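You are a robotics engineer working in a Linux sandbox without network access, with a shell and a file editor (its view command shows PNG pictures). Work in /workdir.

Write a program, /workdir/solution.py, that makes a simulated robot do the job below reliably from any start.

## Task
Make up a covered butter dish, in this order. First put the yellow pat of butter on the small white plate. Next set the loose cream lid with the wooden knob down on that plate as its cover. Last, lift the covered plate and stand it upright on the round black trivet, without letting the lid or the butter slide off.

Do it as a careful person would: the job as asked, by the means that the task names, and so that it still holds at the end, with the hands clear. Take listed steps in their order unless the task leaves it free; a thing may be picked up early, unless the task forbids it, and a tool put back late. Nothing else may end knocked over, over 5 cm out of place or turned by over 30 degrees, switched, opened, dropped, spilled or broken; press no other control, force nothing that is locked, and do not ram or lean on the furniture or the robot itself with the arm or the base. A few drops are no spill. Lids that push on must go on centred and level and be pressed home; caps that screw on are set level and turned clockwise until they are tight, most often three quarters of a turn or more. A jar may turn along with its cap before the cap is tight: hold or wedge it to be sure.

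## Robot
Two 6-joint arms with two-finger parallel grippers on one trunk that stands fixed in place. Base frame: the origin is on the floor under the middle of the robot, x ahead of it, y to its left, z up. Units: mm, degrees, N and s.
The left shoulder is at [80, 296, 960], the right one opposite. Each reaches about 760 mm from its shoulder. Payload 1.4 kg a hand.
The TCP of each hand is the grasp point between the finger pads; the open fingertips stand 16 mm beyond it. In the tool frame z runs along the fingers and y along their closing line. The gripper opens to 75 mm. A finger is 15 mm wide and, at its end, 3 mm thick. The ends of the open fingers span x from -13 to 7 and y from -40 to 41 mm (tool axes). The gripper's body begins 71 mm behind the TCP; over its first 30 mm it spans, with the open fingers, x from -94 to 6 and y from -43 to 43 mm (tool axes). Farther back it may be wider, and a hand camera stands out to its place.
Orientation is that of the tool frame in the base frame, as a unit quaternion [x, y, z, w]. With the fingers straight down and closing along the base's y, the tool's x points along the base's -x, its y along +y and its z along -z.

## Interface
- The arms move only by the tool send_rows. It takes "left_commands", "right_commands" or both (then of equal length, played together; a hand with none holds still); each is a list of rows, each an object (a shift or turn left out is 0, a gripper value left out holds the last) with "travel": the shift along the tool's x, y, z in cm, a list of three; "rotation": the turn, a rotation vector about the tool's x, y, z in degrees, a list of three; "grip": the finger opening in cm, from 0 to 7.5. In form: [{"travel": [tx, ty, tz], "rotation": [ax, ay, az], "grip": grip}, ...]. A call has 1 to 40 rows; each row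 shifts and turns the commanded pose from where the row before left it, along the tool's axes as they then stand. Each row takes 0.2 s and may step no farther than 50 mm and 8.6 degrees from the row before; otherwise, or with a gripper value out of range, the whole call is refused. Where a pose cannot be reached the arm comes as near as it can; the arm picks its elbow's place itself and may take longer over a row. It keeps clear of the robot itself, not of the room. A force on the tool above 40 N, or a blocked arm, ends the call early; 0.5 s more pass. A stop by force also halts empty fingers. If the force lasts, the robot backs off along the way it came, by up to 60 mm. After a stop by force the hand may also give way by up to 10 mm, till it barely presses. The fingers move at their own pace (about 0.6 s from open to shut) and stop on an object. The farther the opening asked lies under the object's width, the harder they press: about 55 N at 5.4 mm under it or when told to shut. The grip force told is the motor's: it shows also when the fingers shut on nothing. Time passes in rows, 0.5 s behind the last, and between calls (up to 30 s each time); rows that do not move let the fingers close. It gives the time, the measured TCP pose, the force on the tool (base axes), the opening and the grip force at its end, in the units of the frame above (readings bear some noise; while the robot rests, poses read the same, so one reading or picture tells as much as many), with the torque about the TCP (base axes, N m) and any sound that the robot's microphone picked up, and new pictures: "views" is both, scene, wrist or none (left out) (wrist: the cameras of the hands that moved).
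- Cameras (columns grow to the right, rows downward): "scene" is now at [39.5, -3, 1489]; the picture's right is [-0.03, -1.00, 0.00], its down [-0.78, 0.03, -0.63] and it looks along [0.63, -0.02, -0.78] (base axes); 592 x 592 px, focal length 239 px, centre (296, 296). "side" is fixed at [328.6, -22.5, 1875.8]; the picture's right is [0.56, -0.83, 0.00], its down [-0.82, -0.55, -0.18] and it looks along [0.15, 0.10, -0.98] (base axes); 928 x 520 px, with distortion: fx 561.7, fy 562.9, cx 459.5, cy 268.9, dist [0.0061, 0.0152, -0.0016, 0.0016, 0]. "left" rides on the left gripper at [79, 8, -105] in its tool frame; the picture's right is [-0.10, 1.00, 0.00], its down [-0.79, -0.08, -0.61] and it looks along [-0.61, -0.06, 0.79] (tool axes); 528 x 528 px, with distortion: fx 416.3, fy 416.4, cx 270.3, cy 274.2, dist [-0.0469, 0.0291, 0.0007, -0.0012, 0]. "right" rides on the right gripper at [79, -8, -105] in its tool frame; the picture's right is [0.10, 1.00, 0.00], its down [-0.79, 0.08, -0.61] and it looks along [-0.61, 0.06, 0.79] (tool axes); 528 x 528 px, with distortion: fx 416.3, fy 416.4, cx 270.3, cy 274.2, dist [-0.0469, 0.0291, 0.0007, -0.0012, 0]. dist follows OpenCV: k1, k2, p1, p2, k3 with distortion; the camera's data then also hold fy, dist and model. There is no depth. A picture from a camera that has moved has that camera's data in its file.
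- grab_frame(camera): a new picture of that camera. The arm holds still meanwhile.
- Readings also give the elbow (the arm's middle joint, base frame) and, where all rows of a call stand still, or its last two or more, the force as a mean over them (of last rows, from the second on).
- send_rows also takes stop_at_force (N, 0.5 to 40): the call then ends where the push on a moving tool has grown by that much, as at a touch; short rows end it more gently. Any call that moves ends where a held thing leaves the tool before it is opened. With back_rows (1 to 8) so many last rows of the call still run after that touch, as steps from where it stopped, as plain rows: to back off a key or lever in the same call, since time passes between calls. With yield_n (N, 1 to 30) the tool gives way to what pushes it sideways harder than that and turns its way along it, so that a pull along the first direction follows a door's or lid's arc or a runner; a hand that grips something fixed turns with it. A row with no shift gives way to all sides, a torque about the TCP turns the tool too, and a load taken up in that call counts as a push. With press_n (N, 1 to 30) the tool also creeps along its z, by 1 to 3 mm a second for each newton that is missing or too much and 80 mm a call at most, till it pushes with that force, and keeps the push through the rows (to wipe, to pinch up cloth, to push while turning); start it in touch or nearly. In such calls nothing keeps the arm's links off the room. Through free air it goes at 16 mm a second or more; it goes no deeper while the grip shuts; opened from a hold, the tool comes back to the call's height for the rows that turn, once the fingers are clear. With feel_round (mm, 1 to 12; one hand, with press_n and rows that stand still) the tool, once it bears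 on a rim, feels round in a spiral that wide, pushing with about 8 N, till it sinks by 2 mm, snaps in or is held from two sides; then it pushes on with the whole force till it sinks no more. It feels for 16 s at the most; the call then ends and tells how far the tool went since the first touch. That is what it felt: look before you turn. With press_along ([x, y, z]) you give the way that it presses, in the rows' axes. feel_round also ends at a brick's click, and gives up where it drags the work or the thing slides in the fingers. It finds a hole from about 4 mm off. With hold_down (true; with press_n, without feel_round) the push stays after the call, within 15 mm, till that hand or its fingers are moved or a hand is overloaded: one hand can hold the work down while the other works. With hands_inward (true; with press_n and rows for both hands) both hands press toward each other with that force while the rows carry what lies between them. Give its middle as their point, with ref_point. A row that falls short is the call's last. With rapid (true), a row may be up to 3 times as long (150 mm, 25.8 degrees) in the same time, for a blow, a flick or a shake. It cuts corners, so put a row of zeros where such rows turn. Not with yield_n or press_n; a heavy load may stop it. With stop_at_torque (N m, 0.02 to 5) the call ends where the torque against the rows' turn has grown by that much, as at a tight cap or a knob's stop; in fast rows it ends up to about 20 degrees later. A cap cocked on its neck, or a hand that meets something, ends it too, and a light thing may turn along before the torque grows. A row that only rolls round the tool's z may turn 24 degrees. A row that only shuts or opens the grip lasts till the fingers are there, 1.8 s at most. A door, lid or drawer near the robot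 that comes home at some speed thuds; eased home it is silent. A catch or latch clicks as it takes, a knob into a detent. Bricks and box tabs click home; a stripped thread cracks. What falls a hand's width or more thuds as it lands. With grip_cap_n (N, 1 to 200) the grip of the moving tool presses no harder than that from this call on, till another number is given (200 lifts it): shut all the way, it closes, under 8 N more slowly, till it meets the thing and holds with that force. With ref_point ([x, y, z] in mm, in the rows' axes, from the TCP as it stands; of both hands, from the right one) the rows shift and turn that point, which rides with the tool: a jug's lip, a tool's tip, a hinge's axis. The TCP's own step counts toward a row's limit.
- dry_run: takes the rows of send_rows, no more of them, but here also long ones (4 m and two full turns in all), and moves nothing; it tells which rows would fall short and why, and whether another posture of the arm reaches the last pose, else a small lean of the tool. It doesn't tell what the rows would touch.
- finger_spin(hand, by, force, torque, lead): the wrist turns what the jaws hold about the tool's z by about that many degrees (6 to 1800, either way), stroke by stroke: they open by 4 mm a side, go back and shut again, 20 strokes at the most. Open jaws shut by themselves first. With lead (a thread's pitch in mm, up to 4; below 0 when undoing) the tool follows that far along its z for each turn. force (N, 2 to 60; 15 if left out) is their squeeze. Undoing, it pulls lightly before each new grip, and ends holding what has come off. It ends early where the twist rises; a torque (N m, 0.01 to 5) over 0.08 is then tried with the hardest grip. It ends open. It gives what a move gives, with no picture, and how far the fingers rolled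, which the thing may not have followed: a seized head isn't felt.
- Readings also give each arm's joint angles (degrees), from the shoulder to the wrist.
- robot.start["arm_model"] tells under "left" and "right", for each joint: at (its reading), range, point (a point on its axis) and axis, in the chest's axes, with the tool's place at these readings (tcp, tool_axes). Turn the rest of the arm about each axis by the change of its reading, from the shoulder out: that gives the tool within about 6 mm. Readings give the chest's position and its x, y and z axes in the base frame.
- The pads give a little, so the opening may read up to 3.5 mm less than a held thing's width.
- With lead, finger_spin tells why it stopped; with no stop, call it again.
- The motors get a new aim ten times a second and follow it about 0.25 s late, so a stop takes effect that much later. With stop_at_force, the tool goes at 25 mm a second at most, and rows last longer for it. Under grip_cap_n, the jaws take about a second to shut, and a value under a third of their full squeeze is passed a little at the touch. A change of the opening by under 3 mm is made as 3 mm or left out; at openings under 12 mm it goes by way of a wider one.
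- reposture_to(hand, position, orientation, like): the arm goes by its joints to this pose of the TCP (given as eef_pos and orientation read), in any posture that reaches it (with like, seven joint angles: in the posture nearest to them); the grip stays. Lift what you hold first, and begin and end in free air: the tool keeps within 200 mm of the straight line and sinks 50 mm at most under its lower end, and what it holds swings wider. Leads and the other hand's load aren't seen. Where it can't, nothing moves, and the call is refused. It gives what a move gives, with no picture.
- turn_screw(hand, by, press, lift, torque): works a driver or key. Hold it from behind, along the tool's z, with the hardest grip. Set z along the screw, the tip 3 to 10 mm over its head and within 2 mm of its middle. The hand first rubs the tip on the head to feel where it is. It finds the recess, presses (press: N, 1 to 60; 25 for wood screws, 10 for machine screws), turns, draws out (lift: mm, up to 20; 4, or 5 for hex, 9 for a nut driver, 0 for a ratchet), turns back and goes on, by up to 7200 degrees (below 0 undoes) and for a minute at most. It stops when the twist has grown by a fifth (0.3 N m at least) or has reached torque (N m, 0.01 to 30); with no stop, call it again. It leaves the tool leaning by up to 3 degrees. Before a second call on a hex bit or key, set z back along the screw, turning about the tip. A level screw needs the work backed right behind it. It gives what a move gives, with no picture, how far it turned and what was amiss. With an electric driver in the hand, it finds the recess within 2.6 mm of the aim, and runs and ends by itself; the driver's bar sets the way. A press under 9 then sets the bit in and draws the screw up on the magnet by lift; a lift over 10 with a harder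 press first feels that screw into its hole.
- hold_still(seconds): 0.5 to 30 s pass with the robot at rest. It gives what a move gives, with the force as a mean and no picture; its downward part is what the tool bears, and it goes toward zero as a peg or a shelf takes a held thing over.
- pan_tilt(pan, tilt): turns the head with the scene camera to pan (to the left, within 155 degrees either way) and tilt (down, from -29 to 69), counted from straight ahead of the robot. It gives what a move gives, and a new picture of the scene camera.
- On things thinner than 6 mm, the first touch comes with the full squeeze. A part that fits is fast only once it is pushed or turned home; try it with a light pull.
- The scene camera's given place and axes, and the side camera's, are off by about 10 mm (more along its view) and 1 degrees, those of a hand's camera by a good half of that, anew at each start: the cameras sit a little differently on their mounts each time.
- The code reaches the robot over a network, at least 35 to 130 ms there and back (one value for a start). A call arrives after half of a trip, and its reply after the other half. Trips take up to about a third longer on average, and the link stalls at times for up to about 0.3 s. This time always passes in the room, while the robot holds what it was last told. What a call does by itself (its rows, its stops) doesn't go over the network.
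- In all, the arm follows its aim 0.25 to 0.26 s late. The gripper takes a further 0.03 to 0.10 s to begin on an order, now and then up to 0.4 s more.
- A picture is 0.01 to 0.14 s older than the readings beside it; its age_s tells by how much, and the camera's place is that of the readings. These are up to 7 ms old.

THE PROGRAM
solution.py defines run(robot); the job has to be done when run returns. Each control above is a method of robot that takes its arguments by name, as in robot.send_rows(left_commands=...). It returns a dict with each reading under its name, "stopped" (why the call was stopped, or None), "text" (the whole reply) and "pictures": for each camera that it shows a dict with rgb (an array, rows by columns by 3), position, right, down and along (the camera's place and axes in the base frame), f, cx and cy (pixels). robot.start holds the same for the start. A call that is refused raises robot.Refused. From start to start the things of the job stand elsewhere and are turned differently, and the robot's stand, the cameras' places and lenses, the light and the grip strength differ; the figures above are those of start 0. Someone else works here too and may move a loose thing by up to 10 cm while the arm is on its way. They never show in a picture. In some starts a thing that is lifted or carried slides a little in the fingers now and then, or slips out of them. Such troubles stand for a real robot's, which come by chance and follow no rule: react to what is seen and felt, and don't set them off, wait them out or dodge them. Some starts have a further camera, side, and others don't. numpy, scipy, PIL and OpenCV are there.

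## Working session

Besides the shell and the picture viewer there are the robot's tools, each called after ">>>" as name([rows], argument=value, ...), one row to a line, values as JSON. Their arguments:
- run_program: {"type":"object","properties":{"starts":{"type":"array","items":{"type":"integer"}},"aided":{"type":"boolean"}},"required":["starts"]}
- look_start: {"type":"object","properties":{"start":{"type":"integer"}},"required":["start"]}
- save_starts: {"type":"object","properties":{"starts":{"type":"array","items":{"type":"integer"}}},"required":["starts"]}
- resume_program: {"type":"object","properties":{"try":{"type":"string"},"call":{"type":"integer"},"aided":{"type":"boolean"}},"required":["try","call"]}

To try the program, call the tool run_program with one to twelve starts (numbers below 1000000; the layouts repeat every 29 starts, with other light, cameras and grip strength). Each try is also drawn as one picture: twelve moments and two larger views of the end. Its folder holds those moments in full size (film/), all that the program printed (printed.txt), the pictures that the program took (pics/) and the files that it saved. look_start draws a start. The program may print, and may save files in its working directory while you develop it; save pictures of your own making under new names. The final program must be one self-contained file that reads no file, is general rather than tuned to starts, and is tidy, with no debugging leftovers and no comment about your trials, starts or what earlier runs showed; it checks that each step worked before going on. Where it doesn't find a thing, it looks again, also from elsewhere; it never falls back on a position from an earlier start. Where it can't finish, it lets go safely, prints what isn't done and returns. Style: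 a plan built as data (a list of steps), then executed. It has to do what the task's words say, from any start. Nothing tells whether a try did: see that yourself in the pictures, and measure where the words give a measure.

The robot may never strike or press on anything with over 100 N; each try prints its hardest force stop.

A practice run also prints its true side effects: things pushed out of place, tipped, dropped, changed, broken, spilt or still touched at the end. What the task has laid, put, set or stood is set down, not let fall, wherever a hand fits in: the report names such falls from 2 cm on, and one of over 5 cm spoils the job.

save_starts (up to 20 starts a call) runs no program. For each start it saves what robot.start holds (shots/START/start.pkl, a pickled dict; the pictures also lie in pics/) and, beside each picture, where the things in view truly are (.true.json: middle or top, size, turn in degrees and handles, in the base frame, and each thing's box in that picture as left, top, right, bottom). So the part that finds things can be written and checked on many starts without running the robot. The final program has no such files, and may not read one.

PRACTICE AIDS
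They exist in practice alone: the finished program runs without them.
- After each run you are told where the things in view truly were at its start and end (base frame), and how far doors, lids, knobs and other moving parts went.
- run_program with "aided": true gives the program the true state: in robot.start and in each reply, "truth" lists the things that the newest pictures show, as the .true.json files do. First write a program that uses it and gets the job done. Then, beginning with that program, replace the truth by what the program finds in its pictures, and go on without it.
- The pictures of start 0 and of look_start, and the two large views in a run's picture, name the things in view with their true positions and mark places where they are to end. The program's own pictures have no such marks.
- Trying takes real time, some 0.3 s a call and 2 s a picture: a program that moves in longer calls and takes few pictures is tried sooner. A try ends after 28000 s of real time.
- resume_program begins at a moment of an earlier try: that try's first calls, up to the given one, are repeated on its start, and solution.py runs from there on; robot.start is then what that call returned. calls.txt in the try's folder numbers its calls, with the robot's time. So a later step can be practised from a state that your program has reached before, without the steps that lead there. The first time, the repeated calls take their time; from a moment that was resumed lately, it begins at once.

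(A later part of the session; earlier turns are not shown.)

```bash
cd /workdir/dev; ls; wc -l src/*; cat src/a_geo.py src/b_vision.py
```

```text
absc.py
base.py
bot.py
brief.sh
build.sh
dish.pkl
ds.py
e1.py
e2.py
e3.py
e4.py
ed.py
fits.pkl
fr.npy
fr.py
held.pkl
holds.pkl
jumps.py
kin.py
lag.py
lib.py
mont.py
mount.pkl
near.pkl
p1.py
plate.pkl
sd.py
show.py
src
src_009
src_011
src_014
t1.py
t2.py
t3.py
t4.py
t5.py
tints.pkl
toy.py
toys.txt
u1.py
u2.py
u3.py
u4.py
u5.py
v1.py
vis0.py
vis1.py
w1.py
w2.py
w3.py
w4.py
w5.py
w6.py
x1.py
x10.py
x2.py
x3.py
x3.txt
x4.py
x5.py
x6.py
x7.py
x8.py
x9.py
z1.py
  161 src/a_geo.py
  257 src/b_vision.py
  111 src/c_chart.py
  189 src/d_arm.py
   64 src/e_plan.py
  457 src/f_job.py
   87 src/z_debug.py
 1326 total
"""Make up a covered butter dish: butter on the plate, lid on the plate, plate on the trivet.

The things are found by fitting their outlines to the pictures of the head and hand cameras.
Every fit also corrects the arms' joint readings. Units are mm, degrees and N.
"""
from dataclasses import dataclass, replace
from itertools import product
from typing import Callable, NamedTuple

import cv2
import numpy as np
from scipy.spatial.transform import Rotation

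UP = np.array([0., 0., 1.])
SIDES = {'left': 1, 'right': -1}


class Setback(Exception):
    """A step did not go as planned and has to be begun again."""


# ---------------------------------------------------------------- geometry

def turn(vector):
    return cv2.Rodrigues(np.radians(np.asarray(vector, float)))[0]


def turn_vector(R):
    return Rotation.from_matrix(R).as_rotvec(degrees=True)


def norm(v):
    return np.linalg.norm(v, axis=-1)


def unit(v):
    return v / np.maximum(norm(v), 1e-9)[..., None]


def wrap(angle):
    return (angle + 180) % 360 - 180


def heading(v):
    return np.degrees(np.arctan2(v[1], v[0]))


def toward(yaw):
    return turn(yaw * UP)[:, 0]


def facing(yaw, lean, roll=0):
    """Tool axes with the fingers leaning from straight down toward the heading yaw."""
    return turn(yaw * UP) @ turn([0, -lean, 0]) @ np.diag([-1., 1., -1.]) @ turn(roll * UP)


class Pose(NamedTuple):
    p: np.ndarray
    R: np.ndarray

    def __matmul__(self, other):
        return Pose(self.p + self.R @ other.p, self.R @ other.R)

    def inverse(self):
        return Pose(-self.R.T @ self.p, self.R.T)

    def apply(self, points):
        return np.asarray(points) @ self.R.T + self.p

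    def raised(self, height):
        return Pose(self.p + height * UP, self.R)

    def backed(self, distance):
        return Pose(self.p - distance * self.R[:, 2], self.R)

    def nudged(self, step):
        return Pose(self.p + step[:3], turn(step[3:]) @ self.R)

    def minus(self, other):
        return np.r_[self.p - other.p, turn_vector(self.R @ other.R.T)]

    def tilt(self):
        return np.degrees(np.arccos(np.clip(self.R[2, 2], -1, 1)))

    def tipping(self):
        """The pose without its turn about its own axis."""
        return Pose(self.p, turn(self.tilt() * unit(np.cross(UP, self.R[:, 2]))))


def cheapest(choices):
    return min(choices, key=lambda choice: choice[0])


def upright(position, yaw=0):
    return Pose(np.asarray(position, float), turn(yaw * UP))


def apart(a, b):
    return norm((a.p - b.p)[:2])


class Kinematics:
    """One arm: base yaw, three pitch joints, wrist yaw and wrist roll."""

    def __init__(self, start, side):
        model, used = start['arm_model'][side], [0, 1, 3, 4, 5, 6]
        chest = Pose(np.array(start['chest position']), np.array(start['chest axes']).T)
        self.at, self.limits = np.array(model['at'])[used], np.array(model['range'])[used]
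        self.points = points = chest.apply(model['point'])[used]
        self.axes = axes = unit(np.array(model['axis'])[used] @ chest.R.T)
        self.tool = Pose(chest.apply(model['tcp']),
                         Rotation.from_matrix(chest.R @ np.array(model['tool_axes']).T).as_matrix())
        along = np.linalg.lstsq(np.c_[axes[4], -axes[5]], points[5] - points[4], rcond=None)[0]
        wrist = points[5] + along[1] * axes[5]
        self.wrist = self.tool.inverse().apply(wrist)
        self.base = points[0] * [1, 1, 0]
        self.shoulder = np.array([norm((points[1] - self.base)[:2]), points[1][2]])
        self.links = norm(np.diff([*points[1:4], wrist], axis=0))
        across = np.cross(UP, toward(self.bearing(wrist)))
        z = self.tool.R[:, 2]
        self.signs = np.sign(np.sum(axes * [UP, across, across, across, np.cross(z, across), z], 1))
        self.zero = self.at - self.signs * self.angles(self.tool)

    def bearing(self, point):
        return heading(point - self.base)

    def angles(self, pose):
        wrist = pose.apply(self.wrist) - self.base
        out, (x, y, z) = unit(wrist * [1, 1, 0]), pose.R.T
        pitch = np.arctan2(z @ out, z[2])
        upper, fore, hand = self.links
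        r, h = [wrist @ out, wrist[2]] - self.shoulder - hand * np.array([np.sin(pitch), np.cos(pitch)])
        elbow = np.arccos(np.clip((r ** 2 + h ** 2 - upper ** 2 - fore ** 2) / (2 * upper * fore), -1, 1))
        lift = np.arctan2(r, h) - np.arctan2(fore * np.sin(elbow), upper + fore * np.cos(elbow))
        under = np.cos(pitch) * out - np.sin(pitch) * UP
        rest = [lift, elbow, pitch - lift - elbow, np.arcsin(z[1] * out[0] - z[0] * out[1]),
                np.arctan2(-under @ y, under @ x)]
        return np.r_[heading(wrist), wrap(np.degrees(rest))]

    def solve(self, pose):
        return self.zero + self.signs * self.angles(pose)

    def margin(self, joints):
        """Degrees left to a stretched elbow, or three times those to a joint's limit if that is less."""
        elbow = self.signs[2] * (joints[2] - self.zero[2])
        return min(elbow - 12, 3 * np.min(np.minimum(joints - self.limits[:, 0], self.limits[:, 1] - joints)))

    def chain(self, joints):
        """The tool's pose, and each joint's axis and a point on it."""
        link, axes, points = upright([0, 0, 0]), [], []
        for axis, point, angle in zip(self.axes, self.points, joints - self.at):
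            axes.append(link.R @ axis)
            points.append(link.apply(point))
            R = turn(axis * angle)
            link = link @ Pose(point - R @ point, R)
        return link @ self.tool, np.array(axes), np.array(points)

    def pose(self, joints):
        return self.chain(joints)[0]


# ---------------------------------------------------------------- outlines in pictures

def rings(profile, count=72):
    a = np.linspace(0, 2 * np.pi, count, endpoint=False)
    return np.concatenate([np.c_[r * np.cos(a), r * np.sin(a), np.full(count, z)] for r, z in profile])


def rounded_block(size, radius):
    corner = np.array(size) / 2 - radius + radius * unit(np.array(list(product((0, .5, 1), repeat=3))[1:]))
    return np.concatenate([corner * signs for signs in product((1, -1), repeat=3)]) + UP * size[2] / 2


# How well a step in (brightness, yellowness, redness) from outside to inside fits an edge.
def pale(step):
    return np.maximum(step[..., 0], -0.5 * step[..., 0]) + 3 * step[..., 1]


def yellow(step):
    return step[..., 1]


def brown(step):
    return step[..., 1] + step[..., 2]


def dark(step):
    return -step[..., 0]


class Part(NamedTuple):
    cloud: np.ndarray
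    contrast: Callable
    samples: int
    tints: tuple        # the least and the most that its colour differs from the colour around it
    motley: float = 1   # how uneven the yellowness around it may be


SHAPES = {
    'trivet': [Part(rings([(88, 13), (88.5, 18)]), dark, 80, ((-3, -.12, -.08), (-.12, .12, .08)))],
    'plate': [Part(rings([(79.5, 20.2), (69.4, 11.1), (40, 0)]), pale, 80, ((-.8, .02, -.05), (2, .25, .1)))],
    'lid': [Part(rings([(55.2, 1.3), (55, 16.6), (50.3, 21.6), (10, 27.5)]), pale, 70,
                 ((-.8, .01, -.05), (2, .35, .1))),
            Part(rings([(8.7, 36), (10.2, 37.4), (10.2, 40.6), (9.3, 43.2)], 24), brown, 20,
                 ((-1.5, .08, .05), (.2, .8, .4)))],
    'butter': [Part(rounded_block((45, 39.5, 22.9), 5), yellow, 60, ((-.9, .22, -.06), (.8, .8, .16)), .12)],
}
FINGER = np.array([[7.1, 20.7, -45.6], [6.9, 7.3, -13.2], [6.9, 2, 16], [3, 0, 16],
                   [-9.5, 0, 10.3], [-45.1, 0, -43]])


def cloud(shape):
    return np.concatenate([part.cloud for part in shape])


EXTENTS = {name: (norm(cloud(shape)[:, :2]).max(), cloud(shape)[:, 2].max()) for name, shape in SHAPES.items()}


def given_pose(picture):
    axes = np.c_[picture['right'], picture['down'], picture['along']]
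    return Pose(np.array(picture['position'], float), Rotation.from_matrix(axes).as_matrix())


class Fit(NamedTuple):
    pose: Pose
    score: float        # the share of the outline that lies on edges
    merit: float        # the score, lessened for an unlikely pose
    covariance: np.ndarray
    width: float        # in pixels


class View:
    """A picture, the pose of its camera and the parts of it that are known to be hidden."""

    def __init__(self, picture, pose):
        self.pose = pose
        self.focal = np.array([picture['f'], picture.get('fy', picture['f'])])
        self.centre = np.array([picture['cx'], picture['cy']])
        self.distortion = picture.get('dist', np.zeros(5))
        rgb = cv2.GaussianBlur(np.asarray(picture['rgb'], np.float32), (0, 0), 0.7)
        r, g, b = np.log(rgb + 20).transpose(2, 0, 1)
        self.colours = np.dstack([(r + g + b) / 3, (r + g) / 2 - b, r - g])
        self.size, self.glare = np.array(r.shape[::-1]), rgb.min(2) > 243
        self.hidden, self.sought = np.zeros(r.shape, np.uint8), set()

    def lens(self, points):
        x, y = np.moveaxis(np.clip(points[..., :2] / np.maximum(points[..., 2:], 1), -3, 3), -1, 0)
        k1, k2, p1, p2, k3 = self.distortion
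        r = x * x + y * y
        gain = 1 + r * (k1 + r * (k2 + r * k3))
        return np.stack([x * gain + 2 * p1 * x * y + p2 * (r + 2 * x * x),
                         y * gain + p1 * (r + 2 * y * y) + 2 * p2 * x * y], -1) * self.focal + self.centre

    def project(self, points):
        return self.lens((points - self.pose.p) @ self.pose.R)

    def width(self, shape, pose):
        return np.ptp(self.project(pose.apply(shape[0].cloud)), axis=0).max()

    def hide(self, points, margin=3):
        hull = cv2.convexHull(self.project(points).round().astype(np.int32))
        cv2.fillPoly(self.hidden, [hull], 1)
        cv2.polylines(self.hidden, [hull], True, 1, 2 * margin)

    def under(self, mask, pixels):
        column, row = np.moveaxis(np.clip(pixels, 0, self.size - 1).astype(int), -1, 0)
        return mask[row, column] > 0

    def shows(self, pixels):
        return np.all((pixels > 3) & (pixels < self.size - 4), -1) & ~self.under(self.hidden, pixels)

    def sample(self, pixels, colours=None):
        grid = pixels.reshape(len(pixels), -1, 2).astype(np.float32)
        values = cv2.remap(self.colours if colours is None else colours, grid[..., 0], grid[..., 1],
                           cv2.INTER_LINEAR, borderMode=cv2.BORDER_REPLICATE)
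        return values.reshape(*pixels.shape[:-1], 3)

    def edges(self, pixels, normals, reach, contrast):
        """The best edge within reach along each normal, and a weight from 0 to 1 for it."""
        steps, sideways = np.arange(-reach - 2., reach + 3), np.arange(-2., 3)
        strips = (pixels[:, None, None] + steps[:, None, None] * normals[:, None, None]
                  + sideways[:, None] * (normals[:, ::-1] * [-1, 1])[:, None, None])
        profile = self.sample(strips).mean(2)
        strength = contrast(profile[:, :-2] - profile[:, 2:])
        before, here, after, steps = strength[:, :-2], strength[:, 1:-1], strength[:, 2:], steps[2:-2]
        peaks = np.where((here >= before) & (here > after) & (here > 0), here, 0)
        best = np.arange(len(pixels)), np.argmax(peaks * np.exp(-0.5 * (steps / (0.8 * reach + 1)) ** 2), 1)
        between = 0.5 * (before - after) / np.minimum(before - 2 * here + after, -1e-6)
        offsets = steps[best[1]] + np.clip(between[best], -.5, .5)
        return pixels + offsets[:, None] * normals, peaks[best] / (peaks[best] + 0.03)

    def outline(self, part, pose, count):
        """Points of a part that lie on its outline, and the outward normals there."""
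        pixels = self.project(pose.apply(part.cloud)).astype(np.float32)
        hull = cv2.convexHull(pixels, returnPoints=False, clockwise=False).ravel()
        hull = np.r_[hull, hull[0]]
        sides = np.diff(pixels[hull], axis=0)
        ends = np.r_[0, np.cumsum(norm(sides) + 1e-6)]
        place = np.interp((np.arange(count) + .5) * ends[-1] / count, ends, np.arange(len(ends)))
        side, share = place.astype(int), place[:, None] % 1
        points = part.cloud[hull[side]] * (1 - share) + part.cloud[hull[side + 1]] * share
        return points, unit(sides[side, ::-1] * [1, -1])

    def outlines(self, shape, pose, share=1.):
        """Each part with what the later parts leave uncovered of its outline."""
        covers = []
        for part in reversed(shape):
            points, normals = self.outline(part, pose, int(share * part.samples))
            pixels = self.project(pose.apply(points))
            free = np.ones(len(points), bool)
            for border, outward in covers:
                free &= np.max(np.sum((pixels[:, None] - border) * outward, 2), 1) > 1
            covers.append((pixels, normals))
            if free.any():
                yield part, points[free], normals[free]

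    def refine(self, shape, pose, expected, spread, reaches):
        """Draw an outline onto the edges nearby; spread is the covariance about the expected pose."""
        prior = np.linalg.inv(spread)
        for reach in reaches:
            found = []
            for part, points, normals in self.outlines(shape, pose):
                pixels = self.project(pose.apply(points))
                found.append((points, normals, self.shows(pixels), self.under(self.glare, pixels - 2 * normals),
                              *self.edges(pixels, normals, reach, part.contrast)))
            points, normals, shown, glaring, edges, weights = map(np.concatenate, zip(*found))
            weights = weights * shown
            for _ in range(3):
                placed = pose.apply(points)
                pixels = self.project(placed + np.r_[np.zeros((1, 3)), 0.1 * np.eye(3)][:, None])
                miss = np.sum((pixels[0] - edges) * normals, 1)
                slope = 10 * np.sum((pixels[1:] - pixels[0]) * normals, 2).T
                J = np.c_[slope, np.radians(np.cross(placed - pose.p, slope))]
                weighted = J.T * (weights / (1 + (miss / (0.3 * reach)) ** 2)) ** 2
                information = weighted @ J + prior
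                pose = pose.nudged(-np.linalg.solve(information, weighted @ miss + prior @ pose.minus(expected)))
        # An edge that is lost in glare does not count against the fit.
        matches, offset = weights * np.exp(-0.5 * (miss / 0.9) ** 2), pose.minus(expected)
        score = matches.sum() / max(np.where(glaring, np.minimum(matches / 0.7, 1), shown).sum(), 0.4 * len(shown))
        merit = score - 0.006 * offset @ prior @ offset
        return Fit(pose, score, merit, np.linalg.inv(information), self.width(shape, pose))

    def tint(self, part, pose):
        """The colour inside a part's outline less that around it, and how uneven the latter is."""
        pixels = self.project(pose.apply(self.outline(part, pose, part.samples)[0]))
        middle = pixels.mean(0)
        inside, around = (np.concatenate([middle + scale * (pixels - middle) for scale in scales])
                          for scales in ((.6, .75), (1.3, 1.5)))
        inside, around = inside[self.shows(inside)], around[self.shows(around)]
        if min(len(inside), len(around)) < 9:
            return np.mean(part.tints, 0), 0
        tinted = ~self.under(self.glare, inside)
        inside, around = self.sample(inside[tinted] if tinted.mean() > 0.3 else inside), self.sample(around)
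        ground = np.median(around, 0)
        return np.median(inside, 0) - ground, np.percentile(np.abs(around - ground)[:, 1], 75)

    def coloured_like(self, shape, pose):
        tints = [(part, *self.tint(part, pose)) for part in shape]
        return all(np.all(np.clip(tint, *part.tints) == tint) and motley < part.motley for part, tint, motley in tints)

    def search(self, shape, seeds, spread, tries=4000, keep=6):
        """Fits of a shape near any of the seed poses, the best first."""
        gap = float(np.clip(self.width(shape, seeds[len(seeds) // 2]) / 25, 1.5, 8))
        blurred = cv2.GaussianBlur(self.colours, (0, 0), gap / 3)
        steps = np.random.default_rng(0).normal(size=(max(tries // len(seeds), 150), 6))
        steps[0] = 0
        steps = steps @ np.linalg.cholesky(spread).T
        turns = Rotation.from_rotvec(steps[:, 3:], degrees=True).as_matrix()
        hits = []
        for seed in seeds:
            scores = 0
            for part, points, normals in self.outlines(shape, seed, 0.5):
                pixels = self.project(points @ (turns @ seed.R).transpose(0, 2, 1) + seed.p + steps[:, None, :3])
                step = part.contrast(self.sample(pixels - gap * normals, blurred)
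                                     - self.sample(pixels + gap * normals, blurred))
                shown = self.shows(pixels)
                scores += np.sum(shown * step / (np.abs(step) + 0.1), 1) / np.maximum(shown.sum(1), len(points) / 2)
            hits += [(scores[i], seed.nudged(steps[i]), seed) for i in np.argsort(-scores)[:keep // len(seeds) + 1]]
        hits.sort(key=lambda hit: -hit[0])
        reaches = [max(2, round(gap * share)) for share in (1.8, 1.2, .8, .5, .3, .2)]
        fits = [self.refine(shape, pose, seed, spread, reaches) for _, pose, seed in hits[:keep]]
        fits.append(self.refine(shape, seeds[0], seeds[0], spread, (3, 2, 2)))
        return sorted(fits, key=lambda fit: -fit.merit)


def fingers(opening, corners=FINGER):
    return [(corners + [0, opening / 2, 0]) * [1, sign, 1] for sign in (1, -1)]


def fit_mount(view, nominal, opening):
    """A hand camera's pose in the tool frame, from the outlines of the fingers, and the fit's score."""
    points, ahead = [], []
    for sign, corners in zip((1, -1), fingers(opening)):
        for a, b, count in zip(corners, corners[1:], (8, 8, 1, 4, 10)):
            points.extend(np.linspace(a, b, count + 2)[1:-1])
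            ahead.extend([sign * unit(b - a)] * count)
    points = np.array(points)

    def project(mount, shift=0):
        return view.lens((points + shift - mount.p) @ mount.R)

    normals = unit(project(nominal, np.array(ahead)) - project(nominal))[:, ::-1] * [-1, 1]
    shifts = np.array(list(product(range(-15, 16), range(-14, 15), range(-16, 17, 2)))) @ nominal.R.T
    pixels = project(nominal, -shifts[:, None])
    step = dark(view.sample(pixels - 3 * normals) - view.sample(pixels + 3 * normals))
    mount = Pose(nominal.p + shifts[np.clip(step, 0, 0.5).sum(1).argmax()], nominal.R)
    prior = np.diag(np.repeat([8., 0.9], 3) ** -2)
    for reach in (8, 6, 4, 3, 2, 2):
        edges, weights = view.edges(project(mount), normals, reach, dark)
        for _ in range(3):
            miss = np.sum((project(mount) - edges) * normals, 1)
            J = np.array([np.sum((project(mount.nudged(nudge)) - project(mount)) * normals, 1) * 20
                          for nudge in 0.05 * np.eye(6)]).T
            weighted = J.T * (2 * weights / (1 + (miss / (0.3 * reach)) ** 2)) ** 2
            mount = mount.nudged(-np.linalg.solve(weighted @ J + prior, weighted @ miss + prior @ mount.minus(nominal)))
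    return mount, np.mean(weights * np.exp(-0.5 * (miss / 0.7) ** 2))
```

```bash
cd /workdir/dev; cat src/c_chart.py src/d_arm.py
```

```text
# ---------------------------------------------------------------- where things are

# What a thing may rest on: the support, how near its middle, and how far over its base.
RESTS = {'butter': ('plate', 60, 6), 'lid': ('plate', 70, 13.6), 'plate': ('trivet', 70, 18)}


class Chart:
    """A Kalman filter over the errors of joints and head camera, the counter's height and the things' places."""

    SLOTS = {'left': slice(0, 6), 'right': slice(6, 12), 'scene': slice(12, 18),
             **{name: slice(19 + 2 * i, 21 + 2 * i) for i, name in enumerate(SHAPES)}}
    COUNTER = 18

    def __init__(self):
        self.state = np.r_[np.zeros(18), 910, np.zeros(8)]
        self.covariance = np.diag(np.r_[[2.2] * 12, 7, 7, 14, [.8] * 3, 8, [500] * 8] ** 2)
        self.yaws, self.askew = {}, {}

    def __getitem__(self, slot):
        return self.state[self.SLOTS[slot]]

    def __contains__(self, name):
        return name in self.yaws

    @property
    def counter(self):
        return self.state[self.COUNTER]

    def resting(self, name, place, yaw=0):
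        """The pose that a thing has when it rests at this place."""
        support, within, rise = RESTS.get(name, (None, 0, 0))
        stacked = support in self and norm(place - self[support]) < within
        return upright([*place, self.pose(support).p[2] + rise if stacked else self.counter], yaw)

    def pose(self, name):
        return self.askew.get(name) or self.resting(name, self[name], self.yaws[name])

    def gap(self, a, b):
        return norm(self[a] - self[b]) if a in self and b in self else np.inf

    def put(self, name, pose, doubt):
        slot = self.SLOTS[name]
        self.state[slot], self.yaws[name] = pose.p[:2], heading(pose.R[:, 0])
        self.covariance[slot], self.covariance[:, slot] = 0, 0
        self.loosen(name, [doubt ** 2] * 2)
        self.askew.pop(name, None)

    def forget(self, name):
        self.yaws.pop(name, None)

    def loosen(self, slot, variances):
        self.covariance[self.SLOTS[slot], self.SLOTS[slot]] += np.diag(variances)

    def correct(self, H, miss, noise):
        """Take in a measurement, unless it is too far off to be believed."""
        spread = H @ self.covariance @ H.T + noise
        if miss @ np.linalg.solve(spread, miss) > 30:
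            return False
        gain = np.linalg.solve(spread, H @ self.covariance).T
        self.state += gain @ miss
        self.covariance -= gain @ spread @ gain.T
        return True

    def jacobian(self, eye, name, point):
        """How the pose in which a camera sees a resting thing depends on the state."""
        H = np.zeros((6, len(self.state)))
        H[:, self.SLOTS[eye.name]] = -eye.motions(point)
        H[2, self.COUNTER] = 1
        if name:
            H[:2, self.SLOTS[name]] = np.eye(2)
        return H

    def spread(self, eye, name, point):
        H = self.jacobian(eye, name, point)
        return H @ self.covariance @ H.T

    @staticmethod
    def noise(eye, fit):
        ray = fit.pose.p - eye.camera.p
        noise = 0.5 * fit.covariance + np.diag([.5, .5, .7, *[.2 + 25 / fit.width] * 3]) ** 2
        noise[:3, :3] += np.outer(ray, ray) * (0.8 / fit.width) ** 2
        return noise

    def note(self, eye, name, fit):
        """Take in a sighting: of a thing where it was, of a moved thing, or of one that lies askew."""
        H, noise = self.jacobian(eye, name, fit.pose.p)[:5], self.noise(eye, fit)[:5, :5]
        for moved in (False, True):
            if moved or name not in self:
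                self.put(name, fit.pose, 100)
            self.loosen(name, [1, 1])
            expected = self.resting(name, self[name])
            miss = np.r_[fit.pose.p - expected.p, np.degrees(np.cross(UP, fit.pose.R[:, 2]))[:2]]
            if self.correct(H, miss, noise):
                self.yaws[name] = heading(fit.pose.R[:, 0])
                self.askew.pop(name, None)
                return
        self.askew[name] = fit.pose

    def note_held(self, eye, arm, expected, fit):
        """Take in a sighting of what another arm holds."""
        H = np.zeros((3, len(self.state)))
        H[:, self.SLOTS[arm.name]] = arm.motions(expected.p)[:3]
        H[:, self.SLOTS[eye.name]] = -eye.motions(expected.p)[:3]
        self.correct(H, fit.pose.p - expected.p, 2 * self.noise(eye, fit)[:3, :3] + np.eye(3))


def swings(axes, pivots, point):
    """The shift and turn at a point for one degree about each axis."""
    return np.r_[np.radians(np.cross(axes, point - pivots)).T, axes.T]


# ---------------------------------------------------------------- head and arms

class Head:
    name = 'scene'

    def __init__(self, robot, chart):
        self.robot, self.chart = robot, chart
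        self.given = given_pose(robot.start['pictures'][self.name])

    @property
    def camera(self):
        error = self.chart[self.name]
        return self.given @ Pose(error[:3], turn(error[3:]))

    def look(self, pan, tilt):
        picture = self.robot.pan_tilt(pan=pan, tilt=tilt)['pictures'][self.name]
        self.chart.loosen(self.name, [.2] * 3 + [.003] * 3)
        self.given = given_pose(picture)
        return View(picture, self.camera)

    def motions(self, point):
        axes = self.given.R
        return np.c_[np.r_[axes, np.zeros((3, 3))], swings(axes.T, self.given.p, point)]


class Arm:
    """An arm with its hand camera. Poses are true ones: the readings corrected by the chart."""

    FRICTION = np.array([.1, .03, .35, .25, .1, .15])   # degrees that a joint trails its aim
    DRAG = np.array([0, .15, 0, 0, 0, 0])               # further degrees per N m of the hand's weight
    GIVE = np.array([0, .4, .8, 4.5, 4.5, 4.5])         # degrees per N m of load, shown in the readings
    SAG = np.array([0, 0, 0, .9, .9, .9])               # degrees per N m, not shown in the readings
    HAND = 1, np.array([-44, 0, -130])                  # a mass and its centre in the tool frame
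    EMPTY = 0, np.zeros(3)

    def __init__(self, robot, chart, name):
        self.robot, self.chart, self.name = robot, chart, name
        self.kinematics = Kinematics(robot.start, name)
        self.slack, self.lead, self.load = np.zeros(6), np.zeros(6), self.EMPTY
        self.read(robot.start)
        self.nominal = self.reading.inverse() @ given_pose(robot.start['pictures'][name])
        self.mount, self.mount_score, self.looked_from = self.nominal, 0, self.joints
        # The joints' errors mostly cancel at the fingertips.
        H = np.zeros((3, len(chart.state)))
        H[:, chart.SLOTS[name]] = self.motions(self.pose.p)[:3]
        chart.correct(H, np.zeros(3), 10 ** 2 * np.eye(3))

    def read(self, reply):
        self.reading = Pose(np.array(reply[f'{self.name}_eef_pos'], float),
                            Rotation.from_quat(reply[f'{self.name}_orientation']).as_matrix())
        self.joints = self.kinematics.solve(self.reading)
        self.opening = reply[f'{self.name}_opening']

    def torques(self, joints, *loads):
        tool, axes, pivots = self.kinematics.chain(joints)
        moments = sum(np.cross(tool.apply(centre) - pivots, -0.00981 * mass * UP) for mass, centre in loads)
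        return np.sum(axes * moments, 1)

    def error(self, joints):
        """True less read joint angles: the charted errors, and the wrist's sag under hand and load."""
        return self.chart[self.name] + self.SAG * self.torques(joints, self.HAND, self.load)

    @property
    def pose(self):
        return self.kinematics.pose(self.joints + self.error(self.joints))

    @property
    def camera(self):
        return self.pose @ self.mount

    def motions(self, point):
        return swings(*self.kinematics.chain(self.joints)[1:], point)

    def joints_for(self, pose):
        joints = self.kinematics.solve(pose)
        return joints - self.error(joints)

    def margin(self, pose):
        joints = self.kinematics.solve(pose)
        return min(self.kinematics.margin(joints), self.kinematics.margin(joints - self.chart[self.name]))

    def send(self, rows, **options):
        reply = self.robot.send_rows(**{f'{self.name}_commands': rows}, **options)
        self.read(reply)
        if reply['stopped']:
            self.slack = self.lead = np.zeros(6)
            raise Setback(f'the {self.name} arm was stopped: {reply["stopped"]}')

    def grip(self, opening, squeeze=None):
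        options = {'grip_cap_n': squeeze} if squeeze else {}
        self.send([{'grip': opening / 10}] + [{}] * (6 if squeeze else 1), **options)

    def between(self, start, goal, share):
        """A pose on the way to a goal; the way swings round the arm's base."""
        base, bearing = self.kinematics.base, self.kinematics.bearing
        swing = wrap(bearing(goal.p) - bearing(start.p))

        def swung(pose, angle):
            return upright(base, angle) @ Pose(pose.p - base, pose.R)

        return swung(start.nudged(share * swung(goal, -swing).minus(start)), share * swing)

    def way(self, goal, pace):
        """Joint angles, row by row, that ease from here to a goal by at most pace mm a row."""
        start = self.pose
        change = np.abs(self.GIVE * self.torques(self.joints, self.load) + self.lead).max()
        for count in range(1 + int(change), 200):
            shares = np.linspace(0, 1, count + 1)
            shares = shares - 0.5 * np.sin(2 * np.pi * shares) / (2 * np.pi)
            poses = [self.between(start, goal, share) for share in shares]
            way = np.array([self.joints_for(pose) for pose in poses])
            if min(map(self.margin, poses)) < min(0, self.margin(start)):
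                way = way[0] + shares[:, None] * (way[-1] - way[0])
                poses = [self.kinematics.pose(joints) for joints in way]
            steps = np.array([b.minus(a) for a, b in zip(poses, poses[1:])])
            if max(norm(steps[:, :3]).max(), 6 * norm(steps[:, 3:]).max()) < pace:
                break
        return way - way[0] + self.joints

    def move(self, goal, pace=35):
        """Go toward a pose as far as the arm reaches, leading each joint by its friction and its load."""
        start = self.pose
        stops = (self.between(start, goal, share) for share in np.linspace(1, 0, 20, endpoint=False))
        goal = next((pose for pose in stops if self.margin(pose) > min(0, self.margin(start))), start)
        way = self.way(goal, pace)
        for first in range(0, len(way) - 1, 40):
            leg = way[first:first + 41]
            slack, aims = self.slack, [leg[0] + self.slack + self.lead]
            for before, after in zip(leg, leg[1:]):
                friction = self.FRICTION + self.DRAG * np.abs(self.torques(after, self.HAND))
                slack = np.clip(slack + 3 * (after - before), -friction, friction)
                self.lead = self.lead + np.clip(-self.GIVE * self.torques(after, self.load) - self.lead, -1.5, 1.5)
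                aims.append(after + slack + self.lead)
            poses = [self.kinematics.pose(aim) for aim in aims]
            steps = [a.inverse() @ b for a, b in zip(poses, poses[1:])]
            self.send([{'travel': (step.p / 10).tolist(), 'rotation': turn_vector(step.R).tolist()} for step in steps])
            self.slack = np.clip(aims[-1] - self.lead - self.joints, -friction, friction)

    def settle(self, goal, within, pace=12, tries=5):
        """Go to a pose and correct until the hand is within so many mm of it."""
        for _ in range(tries):
            miss = goal.minus(self.pose)
            if max(norm(miss[:3]), norm(miss[3:])) < within:
                break
            self.move(goal, pace)

    def set_down(self, goal):
        """Lower a load gently to a pose, and hand its weight over."""
        self.settle(goal.raised(6), 2, 4, tries=3)
        self.load = self.EMPTY
        self.move(goal.raised(-1), 3)

    def look(self):
        picture = self.robot.grab_frame(camera=self.name)['pictures'][self.name]
        view = View(picture, None)
        if self.load is self.EMPTY and self.opening > 35 and self.mount_score < 0.7:
            mount, score = fit_mount(view, self.nominal, self.opening)
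            if score > self.mount_score:
                self.mount, self.mount_score = mount, score
        self.chart.loosen(self.name, 0.002 * np.abs(self.joints - self.looked_from) + 0.003)
        self.looked_from, tool = self.joints, self.pose
        view.pose = self.camera
        for finger in fingers(self.opening, np.r_[FINGER, [[-70, 0, -75], [7, 30, -65]]]):
            view.hide(tool.apply(finger))
        view.hidden[int(view.project(tool.apply([7, 0, -60]))[1]):] = 1
        return view

    def park(self):
        """Up, then out to the side, clear of the counter and of the head camera's sight."""
        sign = SIDES[self.name]
        goal = Pose(self.kinematics.base + 240 * toward(42 * sign) + 1030 * UP, facing(40 * sign, 15))
        if norm(goal.p - self.pose.p) > 40:
            rise = self.chart.counter + 95 - self.pose.p[2]
            if rise > 10:
                self.move(self.pose.raised(rise))
            self.move(goal)

    def face(self, point, source):
        """Look at a point from near the arm's base, clear of the other arm's way there from a source."""
        base, posts = self.kinematics.base, []
        lanes = np.linspace(base * [1, -1, 0], [point, source], 12)
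        for height, radius, aside in product((1110, 1060), (260, 210), range(10, 60, 10)):
            place = base + radius * toward(self.kinematics.bearing(point) + aside * SIDES[self.name]) + height * UP
            lean = np.degrees(np.arctan2(norm((point - place)[:2]) + 120, height - 880)) - 16
            post, room = Pose(place, facing(heading(point - place), lean)), norm((lanes - place)[..., :2]).min()
            posts.append((10 * max(15 - self.margin(post), 0) + max(280 - room, 0), post))
        self.move(cheapest(posts)[1])
```

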